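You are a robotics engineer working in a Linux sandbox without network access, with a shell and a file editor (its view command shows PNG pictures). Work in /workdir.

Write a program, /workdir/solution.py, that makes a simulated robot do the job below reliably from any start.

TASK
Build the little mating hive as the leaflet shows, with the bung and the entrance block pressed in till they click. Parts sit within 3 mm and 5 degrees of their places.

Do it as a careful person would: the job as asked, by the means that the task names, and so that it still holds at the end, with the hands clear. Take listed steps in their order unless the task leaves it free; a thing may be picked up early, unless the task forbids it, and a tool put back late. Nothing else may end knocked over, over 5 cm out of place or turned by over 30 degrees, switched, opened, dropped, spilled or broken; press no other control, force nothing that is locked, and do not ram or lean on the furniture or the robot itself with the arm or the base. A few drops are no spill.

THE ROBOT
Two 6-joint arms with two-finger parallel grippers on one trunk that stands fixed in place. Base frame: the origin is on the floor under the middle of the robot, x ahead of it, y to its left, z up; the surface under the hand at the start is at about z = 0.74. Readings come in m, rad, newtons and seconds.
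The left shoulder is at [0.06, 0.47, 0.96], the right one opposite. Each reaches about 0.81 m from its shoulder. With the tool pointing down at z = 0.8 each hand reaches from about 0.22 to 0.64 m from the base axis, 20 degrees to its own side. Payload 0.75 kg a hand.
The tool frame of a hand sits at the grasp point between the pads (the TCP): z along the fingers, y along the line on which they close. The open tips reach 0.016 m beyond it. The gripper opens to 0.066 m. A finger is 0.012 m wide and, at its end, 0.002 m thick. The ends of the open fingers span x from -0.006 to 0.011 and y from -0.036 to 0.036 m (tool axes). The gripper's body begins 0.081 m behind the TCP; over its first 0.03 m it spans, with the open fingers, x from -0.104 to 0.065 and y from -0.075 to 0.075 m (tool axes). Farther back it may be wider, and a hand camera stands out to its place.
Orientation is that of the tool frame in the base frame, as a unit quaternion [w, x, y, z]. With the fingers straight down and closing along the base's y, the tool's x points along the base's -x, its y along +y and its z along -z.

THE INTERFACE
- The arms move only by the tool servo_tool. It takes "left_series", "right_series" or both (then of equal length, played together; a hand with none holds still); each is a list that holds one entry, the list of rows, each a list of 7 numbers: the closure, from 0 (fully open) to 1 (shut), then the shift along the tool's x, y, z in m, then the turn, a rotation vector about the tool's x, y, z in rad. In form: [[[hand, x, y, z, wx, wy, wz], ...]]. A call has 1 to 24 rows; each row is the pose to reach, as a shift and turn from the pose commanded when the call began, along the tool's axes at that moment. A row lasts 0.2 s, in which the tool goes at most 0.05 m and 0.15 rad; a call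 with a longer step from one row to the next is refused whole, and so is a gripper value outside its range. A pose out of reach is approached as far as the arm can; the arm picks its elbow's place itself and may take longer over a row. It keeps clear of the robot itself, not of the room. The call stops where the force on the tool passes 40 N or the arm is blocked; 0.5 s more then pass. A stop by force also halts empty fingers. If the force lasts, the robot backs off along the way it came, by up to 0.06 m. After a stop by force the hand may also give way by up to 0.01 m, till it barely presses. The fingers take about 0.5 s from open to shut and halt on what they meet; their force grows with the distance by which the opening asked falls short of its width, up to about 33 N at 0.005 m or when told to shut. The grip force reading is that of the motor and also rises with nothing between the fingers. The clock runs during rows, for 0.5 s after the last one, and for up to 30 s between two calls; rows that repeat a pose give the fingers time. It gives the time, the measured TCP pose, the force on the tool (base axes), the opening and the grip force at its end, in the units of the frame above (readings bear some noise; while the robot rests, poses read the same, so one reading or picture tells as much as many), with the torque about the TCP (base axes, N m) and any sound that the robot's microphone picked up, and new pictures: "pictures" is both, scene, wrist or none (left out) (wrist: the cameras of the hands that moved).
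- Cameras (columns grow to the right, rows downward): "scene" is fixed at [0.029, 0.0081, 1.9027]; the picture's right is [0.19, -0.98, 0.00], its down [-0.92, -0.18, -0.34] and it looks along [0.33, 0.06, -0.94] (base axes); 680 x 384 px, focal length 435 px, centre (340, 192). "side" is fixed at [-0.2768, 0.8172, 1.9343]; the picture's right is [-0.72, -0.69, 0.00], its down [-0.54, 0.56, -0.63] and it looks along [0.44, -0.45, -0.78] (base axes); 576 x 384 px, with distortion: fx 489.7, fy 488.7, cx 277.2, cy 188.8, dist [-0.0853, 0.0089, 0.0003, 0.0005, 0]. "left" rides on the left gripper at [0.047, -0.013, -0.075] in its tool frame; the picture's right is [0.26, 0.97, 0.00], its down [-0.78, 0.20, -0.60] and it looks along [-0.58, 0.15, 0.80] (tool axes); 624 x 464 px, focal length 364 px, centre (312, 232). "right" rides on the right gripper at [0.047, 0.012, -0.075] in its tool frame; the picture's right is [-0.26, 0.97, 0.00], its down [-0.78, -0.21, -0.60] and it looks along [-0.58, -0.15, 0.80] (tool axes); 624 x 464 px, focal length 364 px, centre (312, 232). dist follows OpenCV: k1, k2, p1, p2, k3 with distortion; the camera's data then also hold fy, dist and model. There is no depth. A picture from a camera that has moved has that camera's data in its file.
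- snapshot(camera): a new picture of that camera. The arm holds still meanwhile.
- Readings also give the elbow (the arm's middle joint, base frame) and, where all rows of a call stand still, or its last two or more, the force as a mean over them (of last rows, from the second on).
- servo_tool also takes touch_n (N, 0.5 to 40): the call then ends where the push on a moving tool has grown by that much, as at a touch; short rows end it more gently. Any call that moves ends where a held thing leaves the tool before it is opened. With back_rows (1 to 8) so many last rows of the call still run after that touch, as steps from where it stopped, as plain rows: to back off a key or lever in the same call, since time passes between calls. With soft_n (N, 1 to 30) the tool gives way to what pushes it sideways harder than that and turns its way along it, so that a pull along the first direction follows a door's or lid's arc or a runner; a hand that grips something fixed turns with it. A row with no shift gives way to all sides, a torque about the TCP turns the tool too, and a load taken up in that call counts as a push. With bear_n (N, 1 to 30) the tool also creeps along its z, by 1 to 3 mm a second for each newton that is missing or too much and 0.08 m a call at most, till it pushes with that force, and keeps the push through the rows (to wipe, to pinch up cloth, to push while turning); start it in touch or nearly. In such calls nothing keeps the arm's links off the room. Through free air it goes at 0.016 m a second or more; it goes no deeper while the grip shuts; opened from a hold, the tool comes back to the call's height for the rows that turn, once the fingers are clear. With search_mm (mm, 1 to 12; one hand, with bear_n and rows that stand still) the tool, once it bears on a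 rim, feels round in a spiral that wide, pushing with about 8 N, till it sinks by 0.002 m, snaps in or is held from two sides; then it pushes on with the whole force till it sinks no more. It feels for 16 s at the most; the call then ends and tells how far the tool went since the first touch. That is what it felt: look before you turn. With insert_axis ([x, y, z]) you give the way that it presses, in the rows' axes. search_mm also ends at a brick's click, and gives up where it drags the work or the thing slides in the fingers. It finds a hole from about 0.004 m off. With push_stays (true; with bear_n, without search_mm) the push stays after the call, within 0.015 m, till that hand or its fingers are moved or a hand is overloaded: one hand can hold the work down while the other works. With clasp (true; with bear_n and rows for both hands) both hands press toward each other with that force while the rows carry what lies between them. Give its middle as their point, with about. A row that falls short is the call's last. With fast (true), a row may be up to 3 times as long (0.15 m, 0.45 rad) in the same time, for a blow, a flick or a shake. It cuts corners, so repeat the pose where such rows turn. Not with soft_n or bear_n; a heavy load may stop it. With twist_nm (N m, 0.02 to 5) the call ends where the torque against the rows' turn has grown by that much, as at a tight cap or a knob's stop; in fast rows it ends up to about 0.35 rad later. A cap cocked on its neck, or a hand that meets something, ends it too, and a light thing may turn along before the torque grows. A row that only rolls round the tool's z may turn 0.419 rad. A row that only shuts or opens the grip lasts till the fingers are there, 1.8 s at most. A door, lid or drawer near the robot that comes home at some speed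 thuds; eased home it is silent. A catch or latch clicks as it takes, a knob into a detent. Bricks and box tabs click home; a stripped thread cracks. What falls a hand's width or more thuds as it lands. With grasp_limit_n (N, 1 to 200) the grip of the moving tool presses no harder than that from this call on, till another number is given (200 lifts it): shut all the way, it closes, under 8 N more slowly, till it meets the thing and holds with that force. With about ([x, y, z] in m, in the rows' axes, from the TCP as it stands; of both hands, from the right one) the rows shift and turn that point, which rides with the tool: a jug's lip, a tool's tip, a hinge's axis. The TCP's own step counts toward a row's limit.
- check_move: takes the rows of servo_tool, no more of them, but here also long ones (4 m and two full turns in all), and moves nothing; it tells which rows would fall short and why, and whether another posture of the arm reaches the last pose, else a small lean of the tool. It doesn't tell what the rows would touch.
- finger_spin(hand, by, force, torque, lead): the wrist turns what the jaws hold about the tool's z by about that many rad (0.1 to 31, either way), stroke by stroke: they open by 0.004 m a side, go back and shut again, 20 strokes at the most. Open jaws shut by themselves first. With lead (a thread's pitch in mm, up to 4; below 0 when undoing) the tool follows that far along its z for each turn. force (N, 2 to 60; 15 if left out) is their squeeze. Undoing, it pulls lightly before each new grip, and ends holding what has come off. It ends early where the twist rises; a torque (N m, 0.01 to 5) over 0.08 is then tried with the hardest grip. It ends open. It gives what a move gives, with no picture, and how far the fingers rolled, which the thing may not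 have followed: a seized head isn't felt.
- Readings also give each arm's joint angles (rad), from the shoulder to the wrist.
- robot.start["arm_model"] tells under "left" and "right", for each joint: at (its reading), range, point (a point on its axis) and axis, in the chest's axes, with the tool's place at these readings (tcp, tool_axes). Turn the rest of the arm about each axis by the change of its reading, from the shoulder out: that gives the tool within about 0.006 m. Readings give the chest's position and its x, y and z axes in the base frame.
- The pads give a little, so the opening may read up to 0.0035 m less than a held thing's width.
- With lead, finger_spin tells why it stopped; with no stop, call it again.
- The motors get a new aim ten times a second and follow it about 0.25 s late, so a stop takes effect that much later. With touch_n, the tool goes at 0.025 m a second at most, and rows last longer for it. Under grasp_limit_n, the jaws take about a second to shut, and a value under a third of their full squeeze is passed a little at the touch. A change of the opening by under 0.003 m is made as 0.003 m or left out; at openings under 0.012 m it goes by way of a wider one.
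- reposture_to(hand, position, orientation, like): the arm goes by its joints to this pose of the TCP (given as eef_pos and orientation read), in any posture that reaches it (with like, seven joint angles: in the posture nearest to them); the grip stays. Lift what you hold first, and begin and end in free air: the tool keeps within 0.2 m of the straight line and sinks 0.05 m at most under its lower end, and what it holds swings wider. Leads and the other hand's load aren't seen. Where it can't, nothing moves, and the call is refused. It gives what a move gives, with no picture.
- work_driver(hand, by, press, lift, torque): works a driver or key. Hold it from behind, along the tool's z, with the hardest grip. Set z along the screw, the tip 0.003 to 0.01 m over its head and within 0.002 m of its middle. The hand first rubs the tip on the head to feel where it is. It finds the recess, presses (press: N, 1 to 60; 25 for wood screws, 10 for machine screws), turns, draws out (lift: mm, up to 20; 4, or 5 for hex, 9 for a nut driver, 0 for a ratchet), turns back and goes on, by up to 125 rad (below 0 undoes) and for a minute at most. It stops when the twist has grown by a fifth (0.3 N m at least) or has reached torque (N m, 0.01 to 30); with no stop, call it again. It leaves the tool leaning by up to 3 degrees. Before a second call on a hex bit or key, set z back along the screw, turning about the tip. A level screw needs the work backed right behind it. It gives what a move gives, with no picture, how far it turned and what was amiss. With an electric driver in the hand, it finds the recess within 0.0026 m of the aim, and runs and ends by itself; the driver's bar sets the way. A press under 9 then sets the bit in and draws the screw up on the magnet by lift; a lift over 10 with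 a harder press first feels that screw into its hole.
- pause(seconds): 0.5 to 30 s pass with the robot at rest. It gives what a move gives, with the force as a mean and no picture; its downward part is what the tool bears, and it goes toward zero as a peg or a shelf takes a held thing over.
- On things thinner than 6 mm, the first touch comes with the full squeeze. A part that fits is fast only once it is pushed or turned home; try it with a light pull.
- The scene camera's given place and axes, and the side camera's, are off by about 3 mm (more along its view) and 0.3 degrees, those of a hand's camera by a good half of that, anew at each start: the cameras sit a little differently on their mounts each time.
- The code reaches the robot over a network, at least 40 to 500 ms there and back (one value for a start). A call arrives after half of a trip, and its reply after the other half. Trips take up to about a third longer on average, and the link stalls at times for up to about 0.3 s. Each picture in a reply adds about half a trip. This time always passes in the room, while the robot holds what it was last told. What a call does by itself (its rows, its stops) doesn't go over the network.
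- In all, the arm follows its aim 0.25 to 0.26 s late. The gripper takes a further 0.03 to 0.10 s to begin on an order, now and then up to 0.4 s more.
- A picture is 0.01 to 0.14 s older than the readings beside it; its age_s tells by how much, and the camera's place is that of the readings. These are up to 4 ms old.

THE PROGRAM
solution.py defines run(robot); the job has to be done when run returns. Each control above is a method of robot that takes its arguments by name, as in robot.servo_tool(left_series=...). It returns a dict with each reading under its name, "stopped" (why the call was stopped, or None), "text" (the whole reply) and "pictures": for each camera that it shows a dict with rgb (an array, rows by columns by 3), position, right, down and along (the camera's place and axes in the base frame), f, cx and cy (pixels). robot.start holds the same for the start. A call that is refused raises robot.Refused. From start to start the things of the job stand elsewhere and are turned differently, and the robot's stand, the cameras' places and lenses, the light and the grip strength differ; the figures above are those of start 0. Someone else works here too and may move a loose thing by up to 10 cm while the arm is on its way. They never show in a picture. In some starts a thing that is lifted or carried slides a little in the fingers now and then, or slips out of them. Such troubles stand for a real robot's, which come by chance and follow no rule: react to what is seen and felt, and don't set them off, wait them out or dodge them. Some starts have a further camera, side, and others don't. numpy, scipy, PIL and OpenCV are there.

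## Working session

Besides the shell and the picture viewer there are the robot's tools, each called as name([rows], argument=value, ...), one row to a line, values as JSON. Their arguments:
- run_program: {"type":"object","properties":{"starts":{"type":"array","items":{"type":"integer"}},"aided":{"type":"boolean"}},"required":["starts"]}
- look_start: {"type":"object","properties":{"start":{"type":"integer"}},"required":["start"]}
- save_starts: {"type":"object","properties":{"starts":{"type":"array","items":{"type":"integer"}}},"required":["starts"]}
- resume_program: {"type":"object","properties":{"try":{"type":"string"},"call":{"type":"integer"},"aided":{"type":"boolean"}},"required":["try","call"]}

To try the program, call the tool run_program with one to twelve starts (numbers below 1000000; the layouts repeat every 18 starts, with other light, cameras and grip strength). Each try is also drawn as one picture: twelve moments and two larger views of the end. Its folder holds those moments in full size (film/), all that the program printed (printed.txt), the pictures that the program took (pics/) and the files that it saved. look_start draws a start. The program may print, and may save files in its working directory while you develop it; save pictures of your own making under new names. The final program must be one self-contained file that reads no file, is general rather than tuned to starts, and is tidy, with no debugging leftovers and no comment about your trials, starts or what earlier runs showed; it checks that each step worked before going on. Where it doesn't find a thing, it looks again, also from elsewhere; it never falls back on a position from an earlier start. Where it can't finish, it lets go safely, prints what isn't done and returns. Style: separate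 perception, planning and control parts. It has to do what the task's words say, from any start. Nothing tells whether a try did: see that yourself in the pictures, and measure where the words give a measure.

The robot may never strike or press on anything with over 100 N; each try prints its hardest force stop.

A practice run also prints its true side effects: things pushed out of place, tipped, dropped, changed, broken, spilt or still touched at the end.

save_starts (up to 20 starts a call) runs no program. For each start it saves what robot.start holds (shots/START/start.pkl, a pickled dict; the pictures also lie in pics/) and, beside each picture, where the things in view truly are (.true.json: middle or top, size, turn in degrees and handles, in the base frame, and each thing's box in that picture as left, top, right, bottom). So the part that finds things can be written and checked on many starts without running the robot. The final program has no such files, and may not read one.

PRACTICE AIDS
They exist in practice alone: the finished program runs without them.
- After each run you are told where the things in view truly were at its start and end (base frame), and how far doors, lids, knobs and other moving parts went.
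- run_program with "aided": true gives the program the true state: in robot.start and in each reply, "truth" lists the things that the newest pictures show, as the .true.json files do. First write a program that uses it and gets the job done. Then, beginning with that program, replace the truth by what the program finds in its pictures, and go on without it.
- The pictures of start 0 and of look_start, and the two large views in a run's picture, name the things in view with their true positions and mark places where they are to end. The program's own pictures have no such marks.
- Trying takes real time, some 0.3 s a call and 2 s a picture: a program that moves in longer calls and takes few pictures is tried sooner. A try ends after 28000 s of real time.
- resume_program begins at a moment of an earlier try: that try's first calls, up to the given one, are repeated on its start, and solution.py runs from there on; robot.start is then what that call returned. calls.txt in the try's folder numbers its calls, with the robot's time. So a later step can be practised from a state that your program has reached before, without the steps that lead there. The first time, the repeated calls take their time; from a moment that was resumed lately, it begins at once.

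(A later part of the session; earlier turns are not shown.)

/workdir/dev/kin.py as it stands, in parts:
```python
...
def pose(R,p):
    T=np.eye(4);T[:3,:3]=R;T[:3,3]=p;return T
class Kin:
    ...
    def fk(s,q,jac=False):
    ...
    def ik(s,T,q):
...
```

View /workdir/view/w.png

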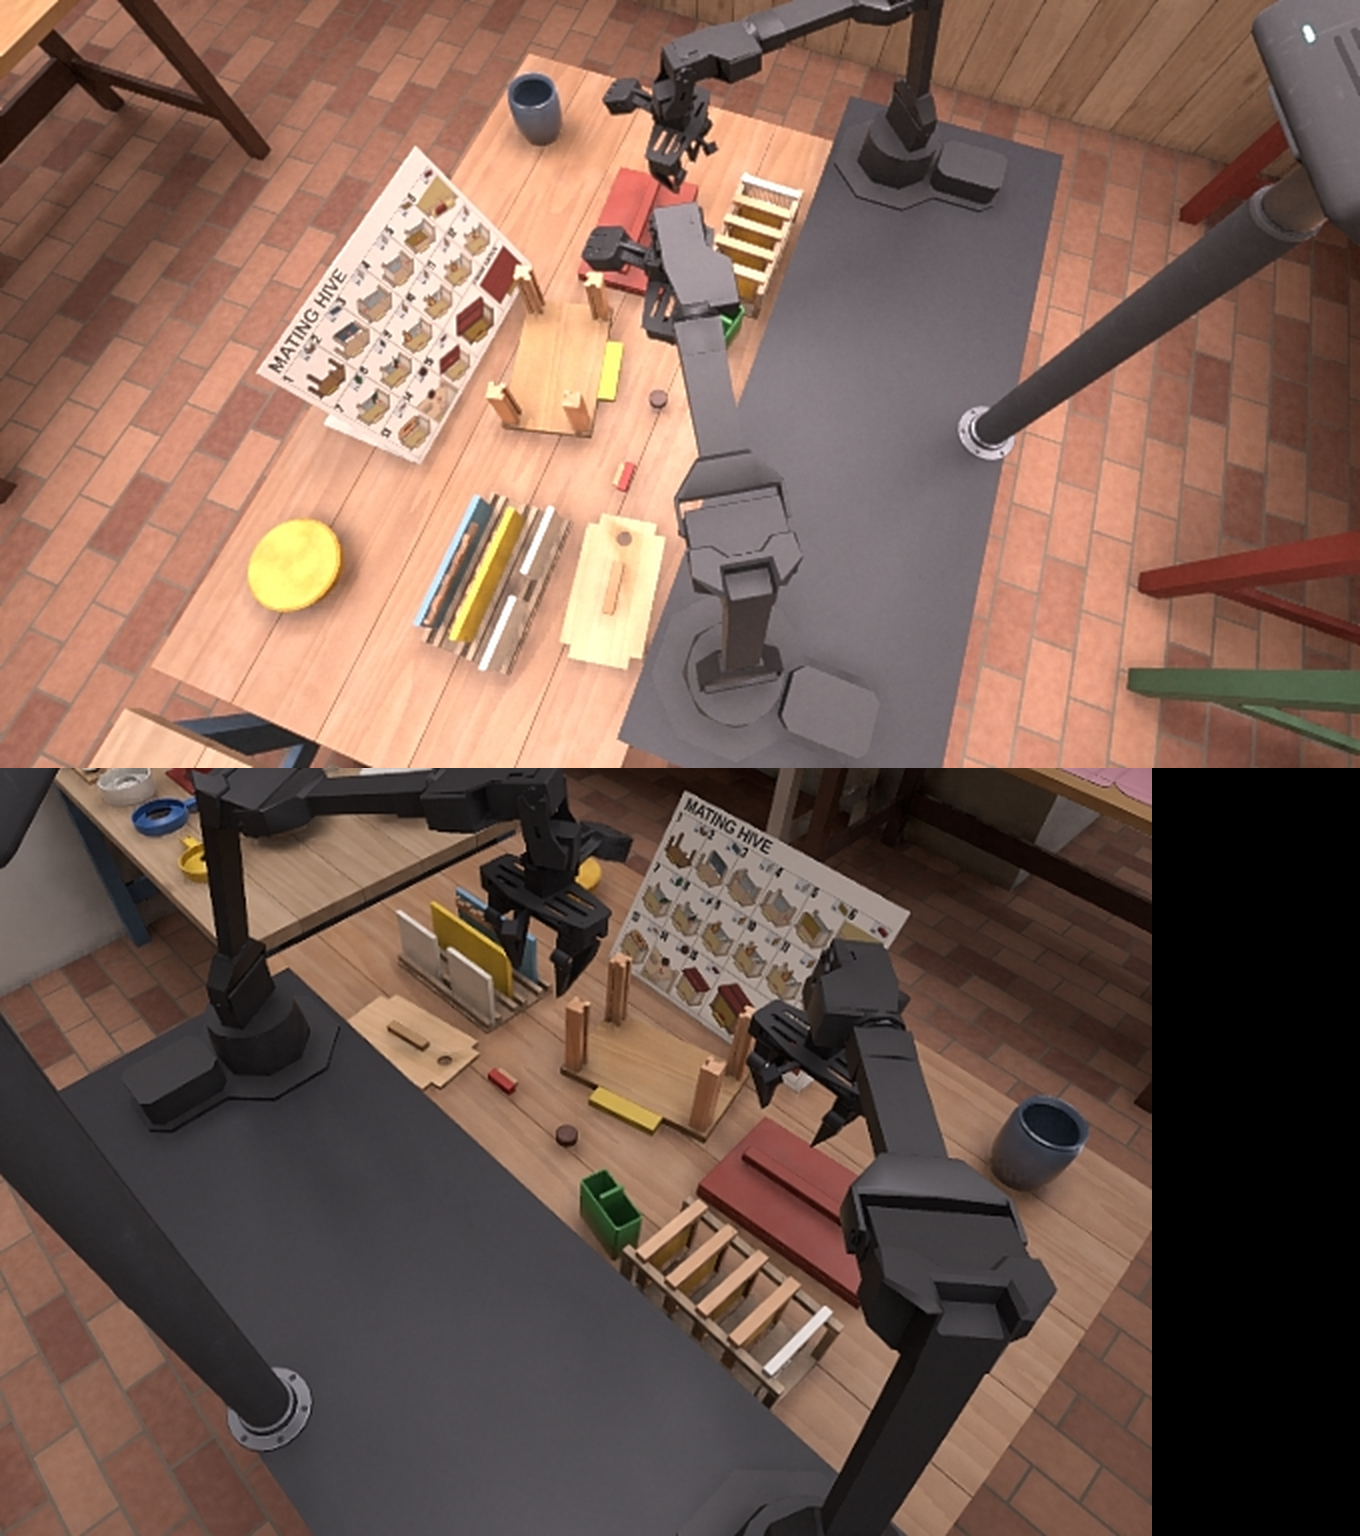

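```bash
cd /workdir; cat > /tmp/a.py <<'E'
import pickle,numpy as np,cv2
S=pickle.load(open('shots/12/start.pkl','rb'))
def ray(p,u,v):
    K=np.array([[p['f'],0,p['cx']],[0,p.get('fy',p['f']),p['cy']],[0,0,1]])
    x=cv2.undistortPoints(np.array([[[u,v]]],float),K,np.array(p.get('dist',np.zeros(5))))[0,0]
    d=x[0]*p['right']+x[1]*p['down']+p['along'];return p['position'],d/np.linalg.norm(d)
def tri(rs):
    A=sum(np.eye(3)-np.outer(d,d) for o,d in rs);b=sum((np.eye(3)-np.outer(d,d))@o for o,d in rs);return np.linalg.solve(A,b)
for a,b in [((257,372),(686,24)),((415,146),(910,145)),((418,463),(613,189))]:
    print(tri([ray(S['pictures']['scene'],a[0]/2,a[1]/2),ray(S['pictures']['side'],b[0]/2,b[1]/2)]))
E
python3 /tmp/a.py
cat > dev/exlib.py <<'E'
import pickle
def q2R(q): return Rot.from_quat(list(q[1:])+[q[0]]).as_matrix()
class Arm:
    def __init__(s,robot,hand):
        s.r=robot;s.h=hand;s.k=Kin(robot.start,hand);s.upd(robot.start);s.cmd=s.T.copy();s.grip=0
        p=robot.start['pictures'].get(hand) or robot.snapshot(camera=hand)['pictures'][hand]
        s.X=np.linalg.inv(s.T)@pose(np.array([p['right'],p['down'],p['along']]).T,p['position'])
    def upd(s,o):
        s.o=o;s.q=np.array(o[s.h+'_joint angles'])[s.k.use];s.T=pose(q2R(o[s.h+'_orientation']),o[s.h+'_eef_pos'])
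        s.F=np.array(o[s.h+'_ft_force']);s.w=o[s.h+'_width']
    def go(s,T,grip=None,pictures='none',step=0.04,hold=0,**kw):
        if grip is not None: s.grip=grip
        while True:
            D=np.linalg.inv(s.cmd)@T;w=Rot.from_matrix(D[:3,:3]).as_rotvec()
            n=int(max(1,np.ceil(np.linalg.norm(D[:3,3])/step),np.ceil(np.linalg.norm(w)/0.14)))
            m=min(n,24-hold)
            rows=[[float(s.grip),*map(float,D[:3,3]*i/n),*map(float,w*i/n)] for i in range(1,m+1)]
            rows+=[rows[-1]]*hold
            o=s.r.servo_tool(**{s.h+'_series':[rows]},pictures=pictures if m==n else 'none',**kw)
            s.cmd=s.cmd@pose(rv(w*m/n),D[:3,3]*m/n);s.upd(o)
            E=np.linalg.inv(s.cmd)@s.T
            print(s.h,'t',o['time'],'pos',s.T[:3,3].round(4),'err',((s.T[:3,3]-s.cmd[:3,3])*1e3).round(1),np.degrees(Rot.from_matrix(s.T[:3,:3]@s.cmd[:3,:3].T).as_rotvec()).round(2),'F',s.F,'w',s.w,'q',s.q,o['stopped'] or '')
            LOG.append(dict(h=s.h,cmd=s.cmd.copy(),o={k:v for k,v in o.items()}))
            if o['stopped']: print(o['text']); s.cmd=s.T.copy()
            if m==n or o['stopped']: return o
LOG=[]
def save(): pickle.dump(LOG,open('log.pkl','wb'))
def camlook(X,eye,at,down):
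    z=np.array(at,float)-eye;z/=np.linalg.norm(z);x=np.cross(down,z);x/=np.linalg.norm(x)
    return pose(np.array([x,np.cross(z,x),z]).T,eye)@np.linalg.inv(X)
E
```

```text
[0.8120309  0.3428725  0.98991192]
[ 0.79886537 -0.07988464  0.99160633]
[0.66751241 0.34693258 0.72287496]
```

```bash
cd /workdir; cat > dev/ex1.py <<'E'
def run(robot):
    A={h:Arm(robot,h) for h in('left','right')}
    BL=np.array([0.662,0.347,0.74]);U=np.array([-0.013,-0.423,0]);V=np.array([0.15,-0.004,0.25])
    n=np.array([-0.857,0.02,0.514])
    A['right'].go(pose(A['right'].T[:3,:3],[0.35,-0.35,1.05]))
    for h,cols in(('left',[0,1,2,3,4]),('right',[5,4,3])):
        a=A[h]
        for c in cols:
            for v,tilt,d in ((0.70,0.0,0.135),(0.42,0.25,0.135),(0.17,0.55,0.18)):
                at=BL+U*(c+0.5)/6+V*v
                dirn=n+tilt*V/np.linalg.norm(V)+np.array([0,0.25*(c/4 if h=='left' else -1),0]);dirn/=np.linalg.norm(dirn)
                T=camlook(a.X,at+dirn*d,at,V)
                q,ok=a.k.ik(T,a.q)
                print(h,c,v,ok,T[:3,3].round(3))
                if ok: a.go(T,pictures='wrist',hold=1)
        a.go(pose(np.diag([-1.,1,-1]),[0.35,0.4 if h=='left' else -0.35,1.05]))
    save()
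E
cat dev/kin.py dev/exlib.py dev/ex1.py > solution.py
```

```text
(no output)
```

run_program(starts=[12])

```text
start 12: the program ran to its end; ended at 6 s after 3 calls; force stops 0; side effects: none; picture: runs/003_start12/film.png
truly, at the start (base frame, m): hive floor middle [0.487, 0.097, 0.81], turned -76.0 degrees; blue back wall middle [0.491, 0.47, 0.798], turned -89.0 degrees; white end wall middle [0.382, 0.536, 0.798], turned -89.0 degrees; white end wall middle [0.384, 0.4, 0.798], turned -89.0 degrees; yellow front wall middle [0.443, 0.469, 0.798], turned -89.0 degrees; green feeder middle [0.25, -0.048, 0.788], turned -12.0 degrees; white queen excluder middle [0.255, -0.327, 0.801], turned -91.0 degrees; small comb frame middle [0.259, -0.139, 0.805], turned -91.0 degrees; small comb frame middle [0.258, -0.186, 0.805], turned -91.0 degrees; small comb frame middle [0.257, -0.233, 0.805], turned -91.0 degrees; small comb frame middle [0.256, -0.28, 0.805], turned -91.0 degrees; crown board middle [0.265, 0.419, 0.751], turned -80.0 degrees; red hive roof middle [0.471, -0.211, 0.763], turned -86.0 degrees; red entrance block middle [0.319, 0.246, 0.748], turned -88.0 degrees; feed hole bung middle [0.313, 0.1, 0.751], turned -97.0 degrees; comb holder middle [0.257, -0.233, 0.788], turned -91.0 degrees
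truly, at the end (base frame, m): hive floor middle [0.487, 0.097, 0.81], turned -76.0 degrees; blue back wall middle [0.491, 0.47, 0.798], turned -89.0 degrees; white end wall middle [0.382, 0.536, 0.798], turned -89.0 degrees; white end wall middle [0.384, 0.4, 0.798], turned -89.0 degrees; yellow front wall middle [0.443, 0.469, 0.798], turned -89.0 degrees; green feeder middle [0.25, -0.048, 0.788], turned -12.0 degrees; white queen excluder middle [0.255, -0.327, 0.801], turned -91.0 degrees; small comb frame middle [0.259, -0.139, 0.805], turned -91.0 degrees; small comb frame middle [0.258, -0.186, 0.805], turned -91.0 degrees; small comb frame middle [0.257, -0.233, 0.805], turned -91.0 degrees; small comb frame middle [0.256, -0.28, 0.805], turned -91.0 degrees; crown board middle [0.265, 0.419, 0.751], turned -80.0 degrees; red hive roof middle [0.471, -0.211, 0.763], turned -86.0 degrees; red entrance block middle [0.319, 0.246, 0.748], turned -88.0 degrees; feed hole bung middle [0.313, 0.1, 0.751], turned -97.0 degrees; comb holder middle [0.257, -0.233, 0.788], turned -91.0 degrees
right t 1.7 pos [ 0.3555 -0.3486  1.0453] err [ 5.5  1.4 -4.7] [ 0.11  0.34 -0.  ] F [13.1  6.   5.9] w 0.0659 q [ 0.389 -0.117  1.754  0.     1.524  0.384] 
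left 0 0.7 False [0.724 0.311 0.933]
left 0 0.42 False [0.688 0.312 0.873]
left 0 0.17 False [0.636 0.313 0.858]
left 1 0.7 False [0.722 0.243 0.933]
left 1 0.42 False [0.686 0.244 0.873]
left 1 0.17 False [0.634 0.248 0.857]
left 2 0.7 False [0.72  0.176 0.933]
left 2 0.42 False [0.684 0.177 0.873]
left 2 0.17 False [0.632 0.182 0.857]
left 3 0.7 False [0.719 0.108 0.933]
left 3 0.42 False [0.682 0.109 0.872]
left 3 0.17 False [0.63  0.117 0.856]
left 4 0.7 False [0.717 0.04  0.932]
left 4 0.42 False [0.68  0.041 0.872]
left 4 0.17 False [0.629 0.051 0.855]
left t 4.5 pos [0.3497 0.4031 1.0496] err [-0.3  3.1 -0.4] [-0.46  1.15  0.  ] F [14.4 -3.7  5.6] w 0.0659 q [ 0.218 -0.19   1.817  0.012  1.536  0.216] 
right 5 0.7 False [ 0.714 -0.054  0.932]
right 5 0.42 False [ 0.678 -0.053  0.872]
right 5 0.17 False [ 0.626 -0.061  0.855]
right 4 0.7 False [0.717 0.017 0.932]
right 4 0.42 False [0.68  0.018 0.872]
right 4 0.17 False [0.628 0.01  0.855]
right 3 0.7 False [0.719 0.087 0.932]
right 3 0.42 False [0.682 0.088 0.872]
right 3 0.17 False [0.631 0.08  0.855]
right t 5.7 pos [ 0.3538 -0.3498  1.045 ] err [ 3.8  0.2 -5. ] [-0.    0.57  0.11] F [13.1  6.2  6. ] w 0.0659 q [ 0.386 -0.129  1.768  0.005  1.513  0.382]
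```

```bash
cd /workdir; cat >> dev/kin.py <<'E'
def Rz(a): c,s=np.cos(a),np.sin(a);return np.array([[c,-s,0],[s,c,0],[0,0,1.]])
def Ry(a): c,s=np.cos(a),np.sin(a);return np.array([[c,0,s],[0,1.,0],[-s,0,c]])
def Rx(a): c,s=np.cos(a),np.sin(a);return np.array([[1.,0,0],[0,c,-s],[0,s,c]])
def aik(hand,T,flip=False):
    sg=-1 if hand=='left' else 1
    W=T[:3,3]-0.1997*T[:3,2]-np.array([0.06,-sg*0.47,0.96])
    a=np.arctan2(W[1],W[0]);r=np.hypot(W[0],W[1]);d=np.hypot(r,W[2])
    L1=np.hypot(0.0596,0.3);L2=0.3;off=np.arctan2(0.0596,0.3)
    c=(d*d-L1*L1-L2*L2)/(2*L1*L2)
    if abs(c)>1: return None
    e=np.arccos(c);t1=np.arctan2(r,W[2])-np.arctan2(L2*np.sin(e),L1+L2*np.cos(e))
    q1=t1-off;q2=e+off
    M=(Rz(a)@Ry(q1+q2)).T@T[:3,:3]
    s=-1 if flip else 1
    q4=s*np.arccos(np.clip(M[2,2],-1,1));q3=np.arctan2(s*M[1,2],s*M[0,2]);q5=np.arctan2(s*M[2,1],-s*M[2,0])
    q=np.array([sg*a,q1,q2,sg*q3,q4,sg*q5])
    lo=np.array([-3.05,-1.81,0.035,-3.05,-1.83,-3.05]);hi=np.array([3.05,1.22,3.1,3.05,2.199,3.05])
    return q if (q>lo).all() and (q<hi).all() else None
E
cat >> dev/exlib.py <<'E'
def view(a,at,dirn,d,pictures='wrist',minz=0.9,dry=False):
    """camera at at+dirn*d looking at at; roll chosen for reach, nearest to present joints"""
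    dirn=np.array(dirn,float)/np.linalg.norm(dirn);at=np.array(at,float);best=None
    for dd in d*np.array([1,1.15,1.3,1.5,1.8]):
        T0=camlook(np.eye(4),at+dirn*dd,at,np.array([0.3,0.01,1.]))
        for roll in np.arange(0,2*np.pi,0.1):
            T=T0@pose(Rz(roll),[0,0,0])@np.linalg.inv(a.X)
            q=aik(a.h,T)
            if q is None or q[2]<0.45 or abs(q[5])>2.9 or abs(q[3])>1.6 or q[4]<0.2: continue
            if min((T@np.array([x,y,z,1]))[2] for x,y,z in [(0,.036,.016),(0,-.036,.016),(-.104,.075,-.081),(-.104,-.075,-.081),(.065,.075,-.081),(.065,-.075,-.081)])<minz: continue
            c=np.abs(q-a.q).sum()
            if best is None or c<best[0]: best=(c,T,q,dd)
        if best: break
    print('view',a.h,at.round(3),None if best is None else (best[2].round(2),round(best[3],3)))
    if best and not dry: a.jgo(best[1],best[2]);a.go(best[1],pictures=pictures)
def jgo(s,T,q):
    n=int(np.ceil(np.abs(q-s.q).max()/0.08))+1;q0=s.q.copy()
    path=[s.k.fk(q0+(q-q0)*i/n) for i in range(1,n+1)]
    while path:
        part,path=path[:20],path[20:];rows=[]
        for P in part:
            D=np.linalg.inv(s.cmd)@P;rows.append([float(s.grip),*map(float,D[:3,3]),*map(float,Rot.from_matrix(D[:3,:3]).as_rotvec())])
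        o=s.r.servo_tool(**{s.h+'_series':[rows]},fast=True);s.cmd=part[-1];s.upd(o)
        if o['stopped']: print(o['text']);s.cmd=s.T.copy();return
Arm.jgo=jgo
E
cat > dev/ex1.py <<'E'
def run(robot):
    A={h:Arm(robot,h) for h in('left','right')}
    BL=np.array([0.662,0.347,0.74]);U=np.array([-0.013,-0.423,0]);V=np.array([0.15,-0.004,0.25])
    n=np.array([-0.857,0.02,0.514])
    A['right'].go(pose(A['right'].T[:3,:3],[0.35,-0.35,1.05]))
    for h,cols in(('left',[0,1,2,3]),('right',[5,4])):
        a=A[h]
        a.go(pose(Ry(-0.8)@np.diag([-1.,1,-1]),[0.5,0.35 if h=='left' else -0.2,1.05]))
        for c in cols:
            for v,tilt,d in ((0.70,0.0,0.135),(0.42,0.25,0.135),(0.17,0.55,0.17)):
                at=BL+U*(c+0.5)/6+V*v
                dirn=n+tilt*V/np.linalg.norm(V)+np.array([0,0.3*(c/3 if h=='left' else -1),0])
                view(a,at,dirn,d,minz=0.8 if c==0 or c==5 else 0.85)
        a.go(pose(a.cmd[:3,:3],[0.45,0.4 if h=='left' else -0.35,1.1]))
    save()
E
cat dev/kin.py dev/exlib.py dev/ex1.py > solution.py
```

```text
(no output)
```

run_program(starts=[12])

```text
start 12: the program ran to its end; ended at 78 s after 42 calls; force stops 0; side effects: none; picture: runs/004_start12/film.png
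truly, at the start (base frame, m): hive floor middle [0.487, 0.097, 0.81], turned -76.0 degrees; blue back wall middle [0.491, 0.47, 0.798], turned -89.0 degrees; white end wall middle [0.382, 0.536, 0.798], turned -89.0 degrees; white end wall middle [0.384, 0.4, 0.798], turned -89.0 degrees; yellow front wall middle [0.443, 0.469, 0.798], turned -89.0 degrees; green feeder middle [0.25, -0.048, 0.788], turned -12.0 degrees; white queen excluder middle [0.255, -0.327, 0.801], turned -91.0 degrees; small comb frame middle [0.259, -0.139, 0.805], turned -91.0 degrees; small comb frame middle [0.258, -0.186, 0.805], turned -91.0 degrees; small comb frame middle [0.257, -0.233, 0.805], turned -91.0 degrees; small comb frame middle [0.256, -0.28, 0.805], turned -91.0 degrees; crown board middle [0.265, 0.419, 0.751], turned -80.0 degrees; red hive roof middle [0.471, -0.211, 0.763], turned -86.0 degrees; red entrance block middle [0.319, 0.246, 0.748], turned -88.0 degrees; feed hole bung middle [0.313, 0.1, 0.751], turned -97.0 degrees; comb holder middle [0.257, -0.233, 0.788], turned -91.0 degrees
truly, at the end (base frame, m): hive floor middle [0.468, 0.102, 0.81], turned -81.0 degrees; blue back wall middle [0.491, 0.47, 0.798], turned -89.0 degrees; white end wall middle [0.382, 0.536, 0.798], turned -89.0 degrees; white end wall middle [0.384, 0.4, 0.798], turned -89.0 degrees; yellow front wall middle [0.443, 0.469, 0.798], turned -89.0 degrees; green feeder middle [0.25, -0.048, 0.788], turned -12.0 degrees; white queen excluder middle [0.255, -0.327, 0.801], turned -91.0 degrees; small comb frame middle [0.259, -0.139, 0.805], turned -91.0 degrees; small comb frame middle [0.258, -0.186, 0.805], turned -91.0 degrees; small comb frame middle [0.257, -0.233, 0.805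], turned -91.0 degrees; small comb frame middle [0.256, -0.28, 0.805], turned -91.0 degrees; crown board middle [0.265, 0.419, 0.751], turned -80.0 degrees; red hive roof middle [0.471, -0.211, 0.763], turned -86.0 degrees; red entrance block middle [0.319, 0.246, 0.748], turned -88.0 degrees; feed hole bung middle [0.313, 0.1, 0.751], turned -97.0 degrees; board holder middle [0.439, 0.469, 0.751], turned -89.0 degrees
.742 0.487] 
view left [0.717 0.099 0.845] (array([0.35, 1.08, 0.66, 0.93, 0.9 , 0.51]), np.float64(0.155))
left t 41.8 pos [0.6676 0.1122 0.8598] err [ -2.4  -0.6 -28.6] [0.3  2.34 0.15] F [ 31.7 -10.6  -7.3] w 0.0659 q [0.353 1.129 0.639 0.935 0.904 0.511] 
view left [0.68  0.1   0.782] (array([0.36, 1.  , 0.68, 0.73, 1.22, 0.61]), np.float64(0.221))
left t 44.9 pos [0.6104 0.1313 0.865 ] err [ -1.6   1.1 -25.8] [0.06 2.22 0.3 ] F [ 33.5 -12.3  -5.7] w 0.0659 q [0.354 1.049 0.677 0.747 1.216 0.606] 
left t 48.0 pos [0.4526 0.4001 1.0903] err [ 2.6  0.1 -9.7] [-1.38  1.85  0.16] F [ 9.4  1.6 -3.1] w 0.0659 q [-0.176  0.131  1.494  0.761  1.649  0.279] 
right t 50.1 pos [ 0.4961 -0.2046  1.0499] err [-3.9 -4.6 -0.1] [ 0.24  0.3  -0.27] F [-10.   -8.6  -2.1] w 0.0659 q [ 0.735  0.143  1.623 -0.684  0.859  1.061] 
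view right [ 0.755 -0.044  0.915] (array([0.46, 1.19, 0.51, 1.4 , 0.44, 0.47]), np.float64(0.135))
right t 58.6 pos [ 0.7169 -0.0482  0.9387] err [-0.3  1.8 -0.4] [-0.17  0.49  0.29] F [-18.   -7.5   8.6] w 0.0659 q [0.461 1.208 0.475 1.346 0.452 0.525] 
view right [ 0.713 -0.042  0.845] (array([0.46, 1.15, 0.65, 1.16, 0.57, 0.68]), np.float64(0.135))
right t 61.5 pos [ 0.6803 -0.0481  0.8517] err [ -1.1   0.4 -25.2] [-0.41  1.55 -0.05] F [ 23.1  12.7 -10.2] w 0.0659 q [0.464 1.208 0.618 1.159 0.571 0.691] 
view right [ 0.676 -0.041  0.782] (array([0.46, 1.15, 0.61, 0.87, 0.88, 0.9 ]), np.float64(0.17))
right t 64.5 pos [ 0.6297 -0.0537  0.8237] err [ -4.8   1.6 -26.2] [-0.94  2.07 -0.02] F [-3.6 -1.4 -6. ] w 0.0659 q [0.464 1.197 0.588 0.859 0.888 0.918] 
view right [0.757 0.027 0.915] (array([0.58, 1.17, 0.52, 1.46, 0.28, 0.51]), np.float64(0.176))
right t 68.4 pos [0.6862 0.0113 0.9436] err [ -0.    1.8 -16. ] [-0.71  1.34  0.12] F [-4.4 -2.7  3.2] w 0.0659 q [0.585 1.201 0.492 1.389 0.288 0.59 ] 
view right [0.715 0.028 0.845] (array([0.58, 1.01, 0.78, 1.08, 0.47, 0.8 ]), np.float64(0.202))
right t 71.5 pos [0.636  0.0045 0.8962] err [ -1.5   0.4 -26.7] [-1.19  1.85 -0.31] F [23.7 15.3 -9.6] w 0.0659 q [0.583 1.049 0.773 1.07  0.469 0.817] 
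view right [0.678 0.029 0.782] (array([0.6 , 0.85, 1.03, 1.04, 0.47, 1.1 ]), np.float64(0.255))
right t 74.5 pos [ 0.6017 -0.0113  0.8961] err [  4.5  -5.8 -26.3] [-1.35  1.42 -0.54] F [22.7 12.4 -9.5] w 0.0659 q [0.593 0.894 1.023 1.033 0.468 1.105] 
right t 77.7 pos [ 0.4519 -0.3466  1.0985] err [ 1.9  3.4 -1.5] [ 0.73  0.62 -0.17] F [14.6 -1.2  0.6] w 0.0659 q [-0.098 -0.136  1.943  1.119  1.11   0.756]
```

```bash
cd /workdir; ls runs/004_start12 runs/004_start12/pics; cat runs/004_start12/calls.txt | head
```

```text
runs/004_start12:
calls.txt
film
film.png
log.pkl
pics
printed.txt
solution.py

runs/004_start12/pics:
000_left.json
000_left.png
000_right.json
000_right.png
000_scene.json
000_scene.png
000_side.json
000_side.png
005_left.json
005_left.png
007_left.json
007_left.png
010_left.json
010_left.png
012_left.json
012_left.png
015_left.json
015_left.png
017_left.json
017_left.png
020_left.json
020_left.png
022_left.json
022_left.png
025_left.json
025_left.png
027_left.json
027_left.png
030_left.json
030_left.png
032_left.json
032_left.png
039_right.json
039_right.png
042_right.json
042_right.png
044_right.json
044_right.png
047_right.json
047_right.png
049_right.json
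049_right.png
052_right.json
052_right.png
1 1.7 s servo_tool
2 4.4 s servo_tool
3 8.6 s servo_tool
4 9.7 s servo_tool
5 11.3 s servo_tool
6 12.3 s servo_tool
7 14.3 s servo_tool
8 15.3 s servo_tool
9 17.7 s servo_tool
10 18.7 s servo_tool
```

```bash
cd /workdir; cat > dev/pics.py <<'E'
import json,glob,numpy as np,cv2,os
from PIL import Image
def load(f):
    p=json.load(open(f[:-4]+'.json'))
    p={k:(np.array(v) if isinstance(v,list) else v) for k,v in p.items()}
    p['rgb']=np.array(Image.open(f).convert('RGB'));return p
def run(n): return glob.glob(f'/workdir/runs/{n:03d}_*')[0]
def mosaic(ims,cols,out='/workdir/view/w.png',labels=None):
    h=max(i.shape[0] for i in ims);w=max(i.shape[1] for i in ims);rows=-(-len(ims)//cols)
    M=np.zeros((rows*h,cols*w,3),np.uint8)
    for k,i in enumerate(ims):
        y,x=k//cols*h,k%cols*w;M[y:y+i.shape[0],x:x+i.shape[1]]=i
        if labels: cv2.putText(M,str(labels[k]),(x+3,y+15),0,0.5,(0,255,255),1)
    Image.fromarray(M).save(out)
E
cat > /tmp/a.py <<'E'
import sys; sys.path.insert(0,'dev')
from pics import *
BL=np.array([0.662,0.347,0.74]);U=np.array([-0.013,-0.423,0]);V=np.array([0.15,-0.004,0.25])
u=U/np.linalg.norm(U);v=V/np.linalg.norm(V);n=np.cross(u,v)
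fs=[f for f in sorted(glob.glob(run(4)+'/pics/*.png')) if '000_' not in f]
ims=[]
for f in fs:
    p=load(f);c=p['position']+p['along']*((BL-p['position'])@n)/(p['along']@n)
    N=420;s=0.00025
    g=(np.arange(N)-N/2)*s
    P=c+g[None,:,None]*u-g[:,None,None]*v-p['position']
    z=P@p['along'];x=P@p['right']/z*p['f']+p['cx'];y=P@p['down']/z*p['f']+p['cy']
    ims.append(cv2.remap(p['rgb'],x.astype('f4'),y.astype('f4'),cv2.INTER_LANCZOS4))
o=[0,3,6,9,15,12,1,4,7,10,16,13,2,5,8,11,17,14]
mosaic([ims[i] for i in o[:9]],3,'view/w.png');mosaic([ims[i] for i in o[9:]],3,'view/w2.png')
E
python3 /tmp/a.py
```

```text
(no output)
```

View /workdir/view/w.png

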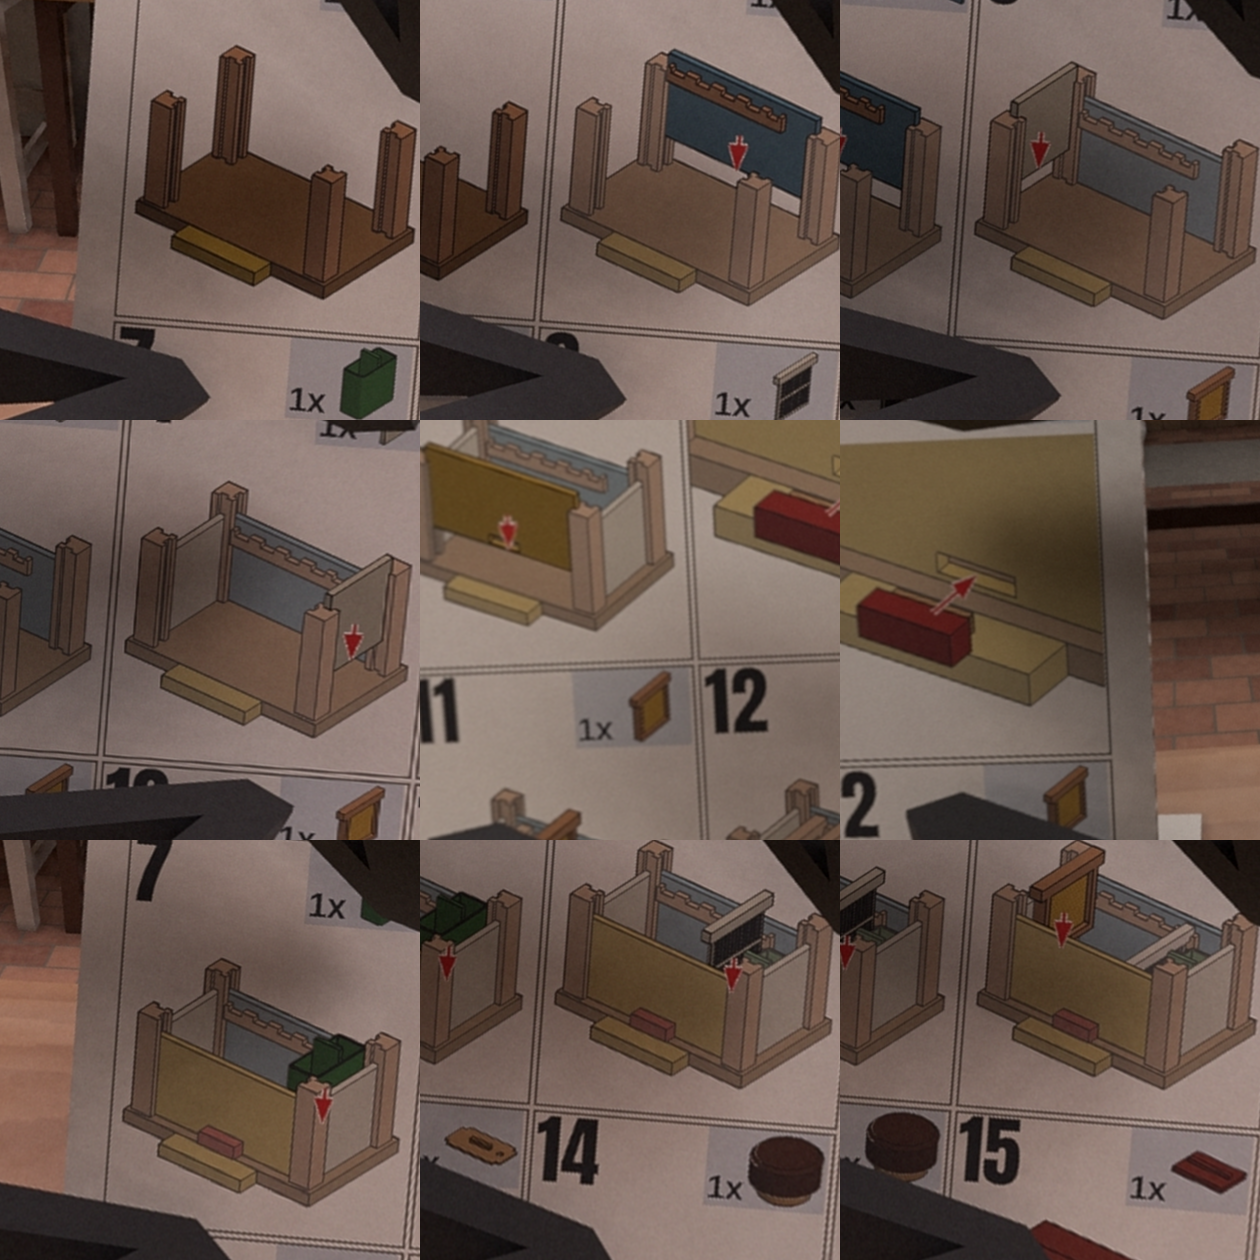

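View /workdir/view/w2.png

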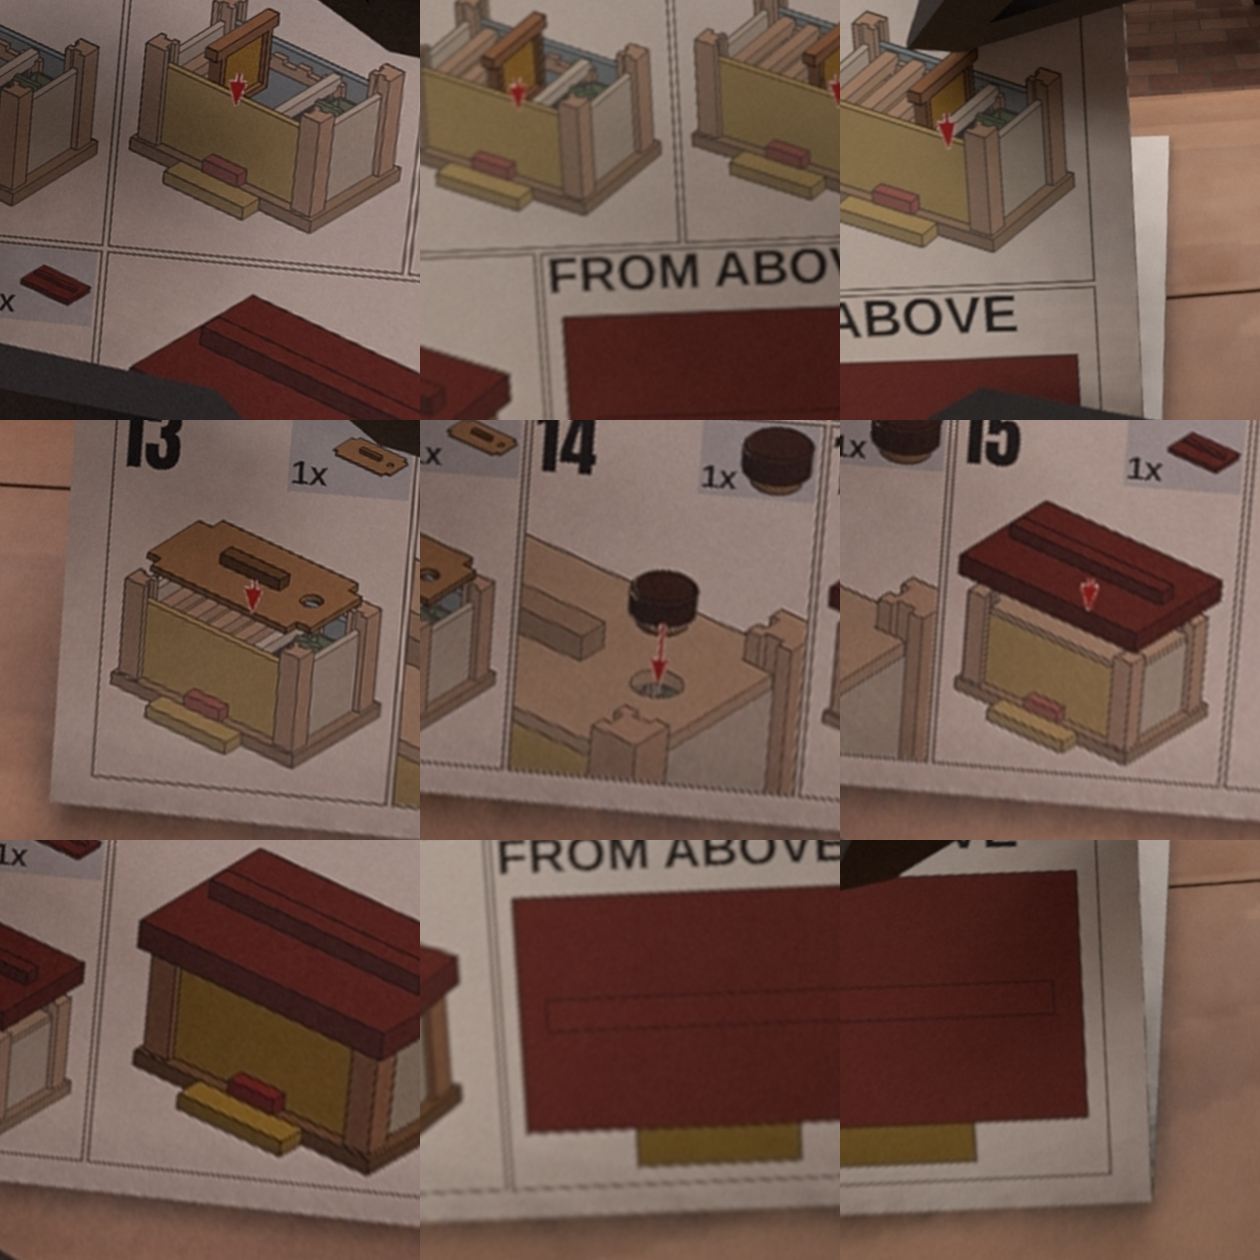

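```bash
cd /workdir
cat > dev/ex1.py <<'E'
def sph(az,el): az,el=np.radians([az,el]);return np.array([np.cos(el)*np.cos(az),np.cos(el)*np.sin(az),np.sin(el)])
def run(robot):
    A={h:Arm(robot,h) for h in('left','right')}
    L,R=A['left'],A['right']
    R.go(pose(R.T[:3,:3],[0.35,-0.35,1.05]))
    H=lambda p: Rz(np.radians(-76))@np.array(p)+[0.487,0.097,0]
    def up(a,z=1.0):
        T=a.cmd.copy()
        if T[2,3]<z-0.01:
            T[2,3]=z;T[:2,3]-=0.1*(T[:2,3]-[0.06,0.47 if a is L else -0.47]);a.go(T)
    for az,el,d in((180,50,0.3),(130,55,0.3),(180,80,0.3),(100,45,0.3),(210,45,0.3)):
        view(L,H([0,0,0.8]),sph(az,el),d,minz=0.9)
    for p,az,el in (([-.105,.07],150,80),([-.105,.07],170,55),([-.105,-.045],150,80),([-.105,-.045],220,55),([-.105,-.045],-60,65),([.105,-.045],130,60),([.105,.07],150,55)):
        view(L,H(p+[0.875]),sph(az,el),0.125,minz=0.895)
    up(L)
    for at,az,el,d in (([.44,.47,.81],180,45,.27),([.44,.47,.81],0,60,.25),([.44,.47,.81],180,88,.22),([.44,.47,.81],-100,45,.25),([.44,.47,.81],100,45,.25),
          ([.485,.43,.835],180,60,.13),([.485,.51,.835],180,60,.13),([.485,.47,.835],180,85,.14),([.45,.43,.835],0,65,.14),([.45,.51,.835],0,65,.14),([.465,.38,.82],-100,40,.15),([.465,.56,.82],100,40,.15),([.41,.47,.77],180,35,.2)):
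        view(L,at,sph(az,el),d,minz=0.86 if el>50 else 0.8);up(L,0.95)
    for az,el,d in((180,85,.25),(0,65,.22),(-90,45,.22),(90,45,.22)):
        view(L,[.265,.419,.75],sph(az,el),d,minz=0.87)
    for at in ([.319,.246,.748],[.313,.1,.751]):
        for az,el,d in((180,85,.125),(0,55,.13),(90,40,.14),(150,35,.14)):
            view(L,at,sph(az,el),d,minz=0.775);up(L,0.93)
    L.go(pose(np.diag([-1.,1,-1]),[0.35,0.4,1.05]))
    for az,el,d in((180,85,.17),(0,55,.18),(-90,55,.18),(-150,50,.18)):
        view(R,[.25,-.048,.81],sph(az,el),d,minz=0.865)
    for at,az,el,d in (([.257,-.233,.81],180,88,.27),([.257,-.233,.81],0,50,.27),([.257,-.233,.81],-90,45,.27),([.257,-.233,.81],-130,55,.25),([.255,-.327,.82],-90,35,.17),([.255,-.327,.83],-20,40,.15),([.257,-.2,.83],0,40,.15),([.259,-.139,.82],80,45,.18)):
        view(R,at,sph(az,el),d,minz=0.865 if el>44 else 0.8);up(R,0.97)
    for az,el,d in((180,80,.3),(-90,40,.3),(200,45,.27),(-40,55,.3)):
        view(R,[.471,-.211,.77],sph(az,el),d,minz=0.87)
    save()
E
cat dev/kin.py dev/exlib.py dev/ex1.py > solution.py
```

```text
(no output)
```

run_program(starts=[12])

```text
start 12: the program ran to its end; ended at 371 s after 154 calls; force stops 0; side effects: none; picture: runs/005_start12/film.png
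truly, at the start (base frame, m): hive floor middle [0.487, 0.097, 0.81], turned -76.0 degrees; blue back wall middle [0.491, 0.47, 0.798], turned -89.0 degrees; white end wall middle [0.382, 0.536, 0.798], turned -89.0 degrees; white end wall middle [0.384, 0.4, 0.798], turned -89.0 degrees; yellow front wall middle [0.443, 0.469, 0.798], turned -89.0 degrees; green feeder middle [0.25, -0.048, 0.788], turned -12.0 degrees; white queen excluder middle [0.255, -0.327, 0.801], turned -91.0 degrees; small comb frame middle [0.259, -0.139, 0.805], turned -91.0 degrees; small comb frame middle [0.258, -0.186, 0.805], turned -91.0 degrees; small comb frame middle [0.257, -0.233, 0.805], turned -91.0 degrees; small comb frame middle [0.256, -0.28, 0.805], turned -91.0 degrees; crown board middle [0.265, 0.419, 0.751], turned -80.0 degrees; red hive roof middle [0.471, -0.211, 0.763], turned -86.0 degrees; red entrance block middle [0.319, 0.246, 0.748], turned -88.0 degrees; feed hole bung middle [0.313, 0.1, 0.751], turned -97.0 degrees; comb holder middle [0.257, -0.233, 0.788], turned -91.0 degrees
truly, at the end (base frame, m): hive floor middle [0.491, 0.09, 0.81], turned -75.0 degrees; blue back wall middle [0.491, 0.457, 0.798], turned -89.0 degrees; white end wall middle [0.382, 0.515, 0.798], turned -89.0 degrees; white end wall middle [0.389, 0.312, 0.796], turned -89.0 degrees; yellow front wall middle [0.443, 0.457, 0.798], turned -89.0 degrees; green feeder middle [0.25, -0.048, 0.788], turned -12.0 degrees; white queen excluder middle [0.255, -0.326, 0.801], turned -89.0 degrees; small comb frame middle [0.258, -0.139, 0.805], turned -91.0 degrees; small comb frame middle [0.256, -0.187, 0.805], turned -92.0 degrees; small comb frame middle [0.257, -0.233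, 0.805], turned -91.0 degrees; small comb frame middle [0.256, -0.28, 0.805], turned -91.0 degrees; crown board middle [0.265, 0.419, 0.751], turned -80.0 degrees; red hive roof middle [0.471, -0.211, 0.763], turned -86.0 degrees; red entrance block middle [0.319, 0.246, 0.748], turned -88.0 degrees; feed hole bung middle [0.313, 0.1, 0.751], turned -97.0 degrees; syrup crock middle [0.76, -0.38, 0.796], turned -90.0 degrees
 0.476  1.292 -1.473] 
right t 328.1 pos [ 0.2301 -0.402   0.9641] err [-1.2  0.2 -5.9] [ 0.88  0.72 -0.13] F [ -1.7   1.5 -10.2] w 0.0659 q [-0.096 -0.152  2.267  0.436  1.653 -1.337] 
view right [ 0.255 -0.327  0.83 ] (array([ 0.49,  0.46,  1.83, -0.02,  1.66, -1.64]), np.float64(0.15))
right t 331.8 pos [ 0.2969 -0.3462  0.8706] err [-1.   2.2  4. ] [ 0.22 -0.38 -0.46] F [-14.1  -8.2   9.2] w 0.0647 q [ 0.49   0.452  1.829 -0.012  1.67  -1.628] 
right t 333.4 pos [ 0.2764 -0.3594  0.9622] err [ 2.3  1.2 -7.8] [ 0.   0.6 -0.1] F [ 8.2  5.  -4.2] w 0.0659 q [ 0.487  0.227  1.836 -0.017  1.904 -1.646] 
view right [ 0.257 -0.2    0.83 ] (array([ 0.83,  0.73,  1.34, -0.02,  1.91, -1.62]), np.float64(0.15))
right t 337.1 pos [ 0.3068 -0.2058  0.8713] err [ 2.3 -0.3  4.6] [ 0.41 -0.63 -0.26] F [-11.7 -12.8   5.7] w 0.0655 q [ 0.831  0.717  1.337 -0.021  1.906 -1.62 ] 
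right t 338.7 pos [ 0.285  -0.2299  0.9598] err [  5.    2.1 -10.2] [-0.35  0.3  -0.28] F [11.5 14.2 -1.8] w 0.0659 q [ 0.831  0.497  1.421 -0.023  2.063 -1.625] 
view right [ 0.259 -0.139  0.82 ] (array([ 1.32,  0.69,  1.21, -0.59,  1.63, -2.53]), np.float64(0.207))
right t 343.2 pos [ 0.28   -0.0578  0.9024] err [ 1.2 -1.5  1.9] [-0.2  -0.26 -0.36] F [ -5.2 -20.2  -0.2] w 0.0659 q [ 1.321  0.691  1.215 -0.592  1.635 -2.529] 
right t 344.9 pos [ 0.2603 -0.0921  0.9591] err [  3.4   5.5 -10.9] [-0.98 -0.38 -0.16] F [ 5.4 19.6 -1. ] w 0.0659 q [ 1.344  0.501  1.356 -0.592  1.7   -2.548] 
view right [ 0.471 -0.211  0.77 ] (array([ 0.87,  0.47,  1.34, -0.67,  1.6 , -1.17]), np.float64(0.3))
right t 350.6 pos [ 0.4358 -0.2155  0.9657] err [ -1.    1.1 -11.5] [-1.05  1.2   0.21] F [ 4.8  6.4 -3.6] w 0.0659 q [ 0.869  0.494  1.346 -0.661  1.597 -1.169] 
view right [ 0.471 -0.211  0.77 ] (array([ 0.07,  0.54,  1.42,  0.35,  1.57, -1.33]), np.float64(0.3))
right t 355.6 pos [ 0.4686 -0.3733  0.9054] err [1.1 1.7 4.2] [ 0.62 -0.67  0.06] F [-0.1 -0.4  3.7] w 0.0659 q [ 0.066  0.527  1.417  0.353  1.567 -1.337] 
view right [ 0.471 -0.211  0.77 ] (array([0.57, 0.04, 2.14, 0.2 , 0.77, 0.06]), np.float64(0.27))
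right t 361.6 pos [ 0.3473 -0.2539  0.8895] err [ 0.3  0.7 -3.6] [-0.27  0.77 -0.11] F [12.3  7.8 -2.2] w 0.0659 q [0.565 0.054 2.131 0.204 0.778 0.056] 
view right [ 0.471 -0.211  0.77 ] (array([0.13, 0.52, 1.38, 0.72, 1.1 , 2.4 ]), np.float64(0.3))
right t 370.7 pos [ 0.5649 -0.284   0.9427] err [-3.2  1.   1.7] [0.15 0.17 0.14] F [-20.5  -1.7  -1.4] w 0.0659 q [0.133 0.506 1.388 0.723 1.101 2.4  ]
```

```bash
cd /workdir; grep -c None runs/005_start12/printed.txt; cat > /tmp/a.py <<'E'
import sys; sys.path.insert(0,'dev')
from pics import *
fs=[f for f in sorted(glob.glob(run(5)+'/pics/*.png')) if '000_' not in f]
print(len(fs))
for k in range(0,len(fs),30):
    mosaic([cv2.resize(load(f)['rgb'],(312,232),interpolation=cv2.INTER_AREA) for f in fs[k:k+30]],6,f'view/w{k//30}.png',[os.path.basename(f)[:5] for f in fs[k:k+30]])
E
python3 /tmp/a.py
```

```text
0
53
```

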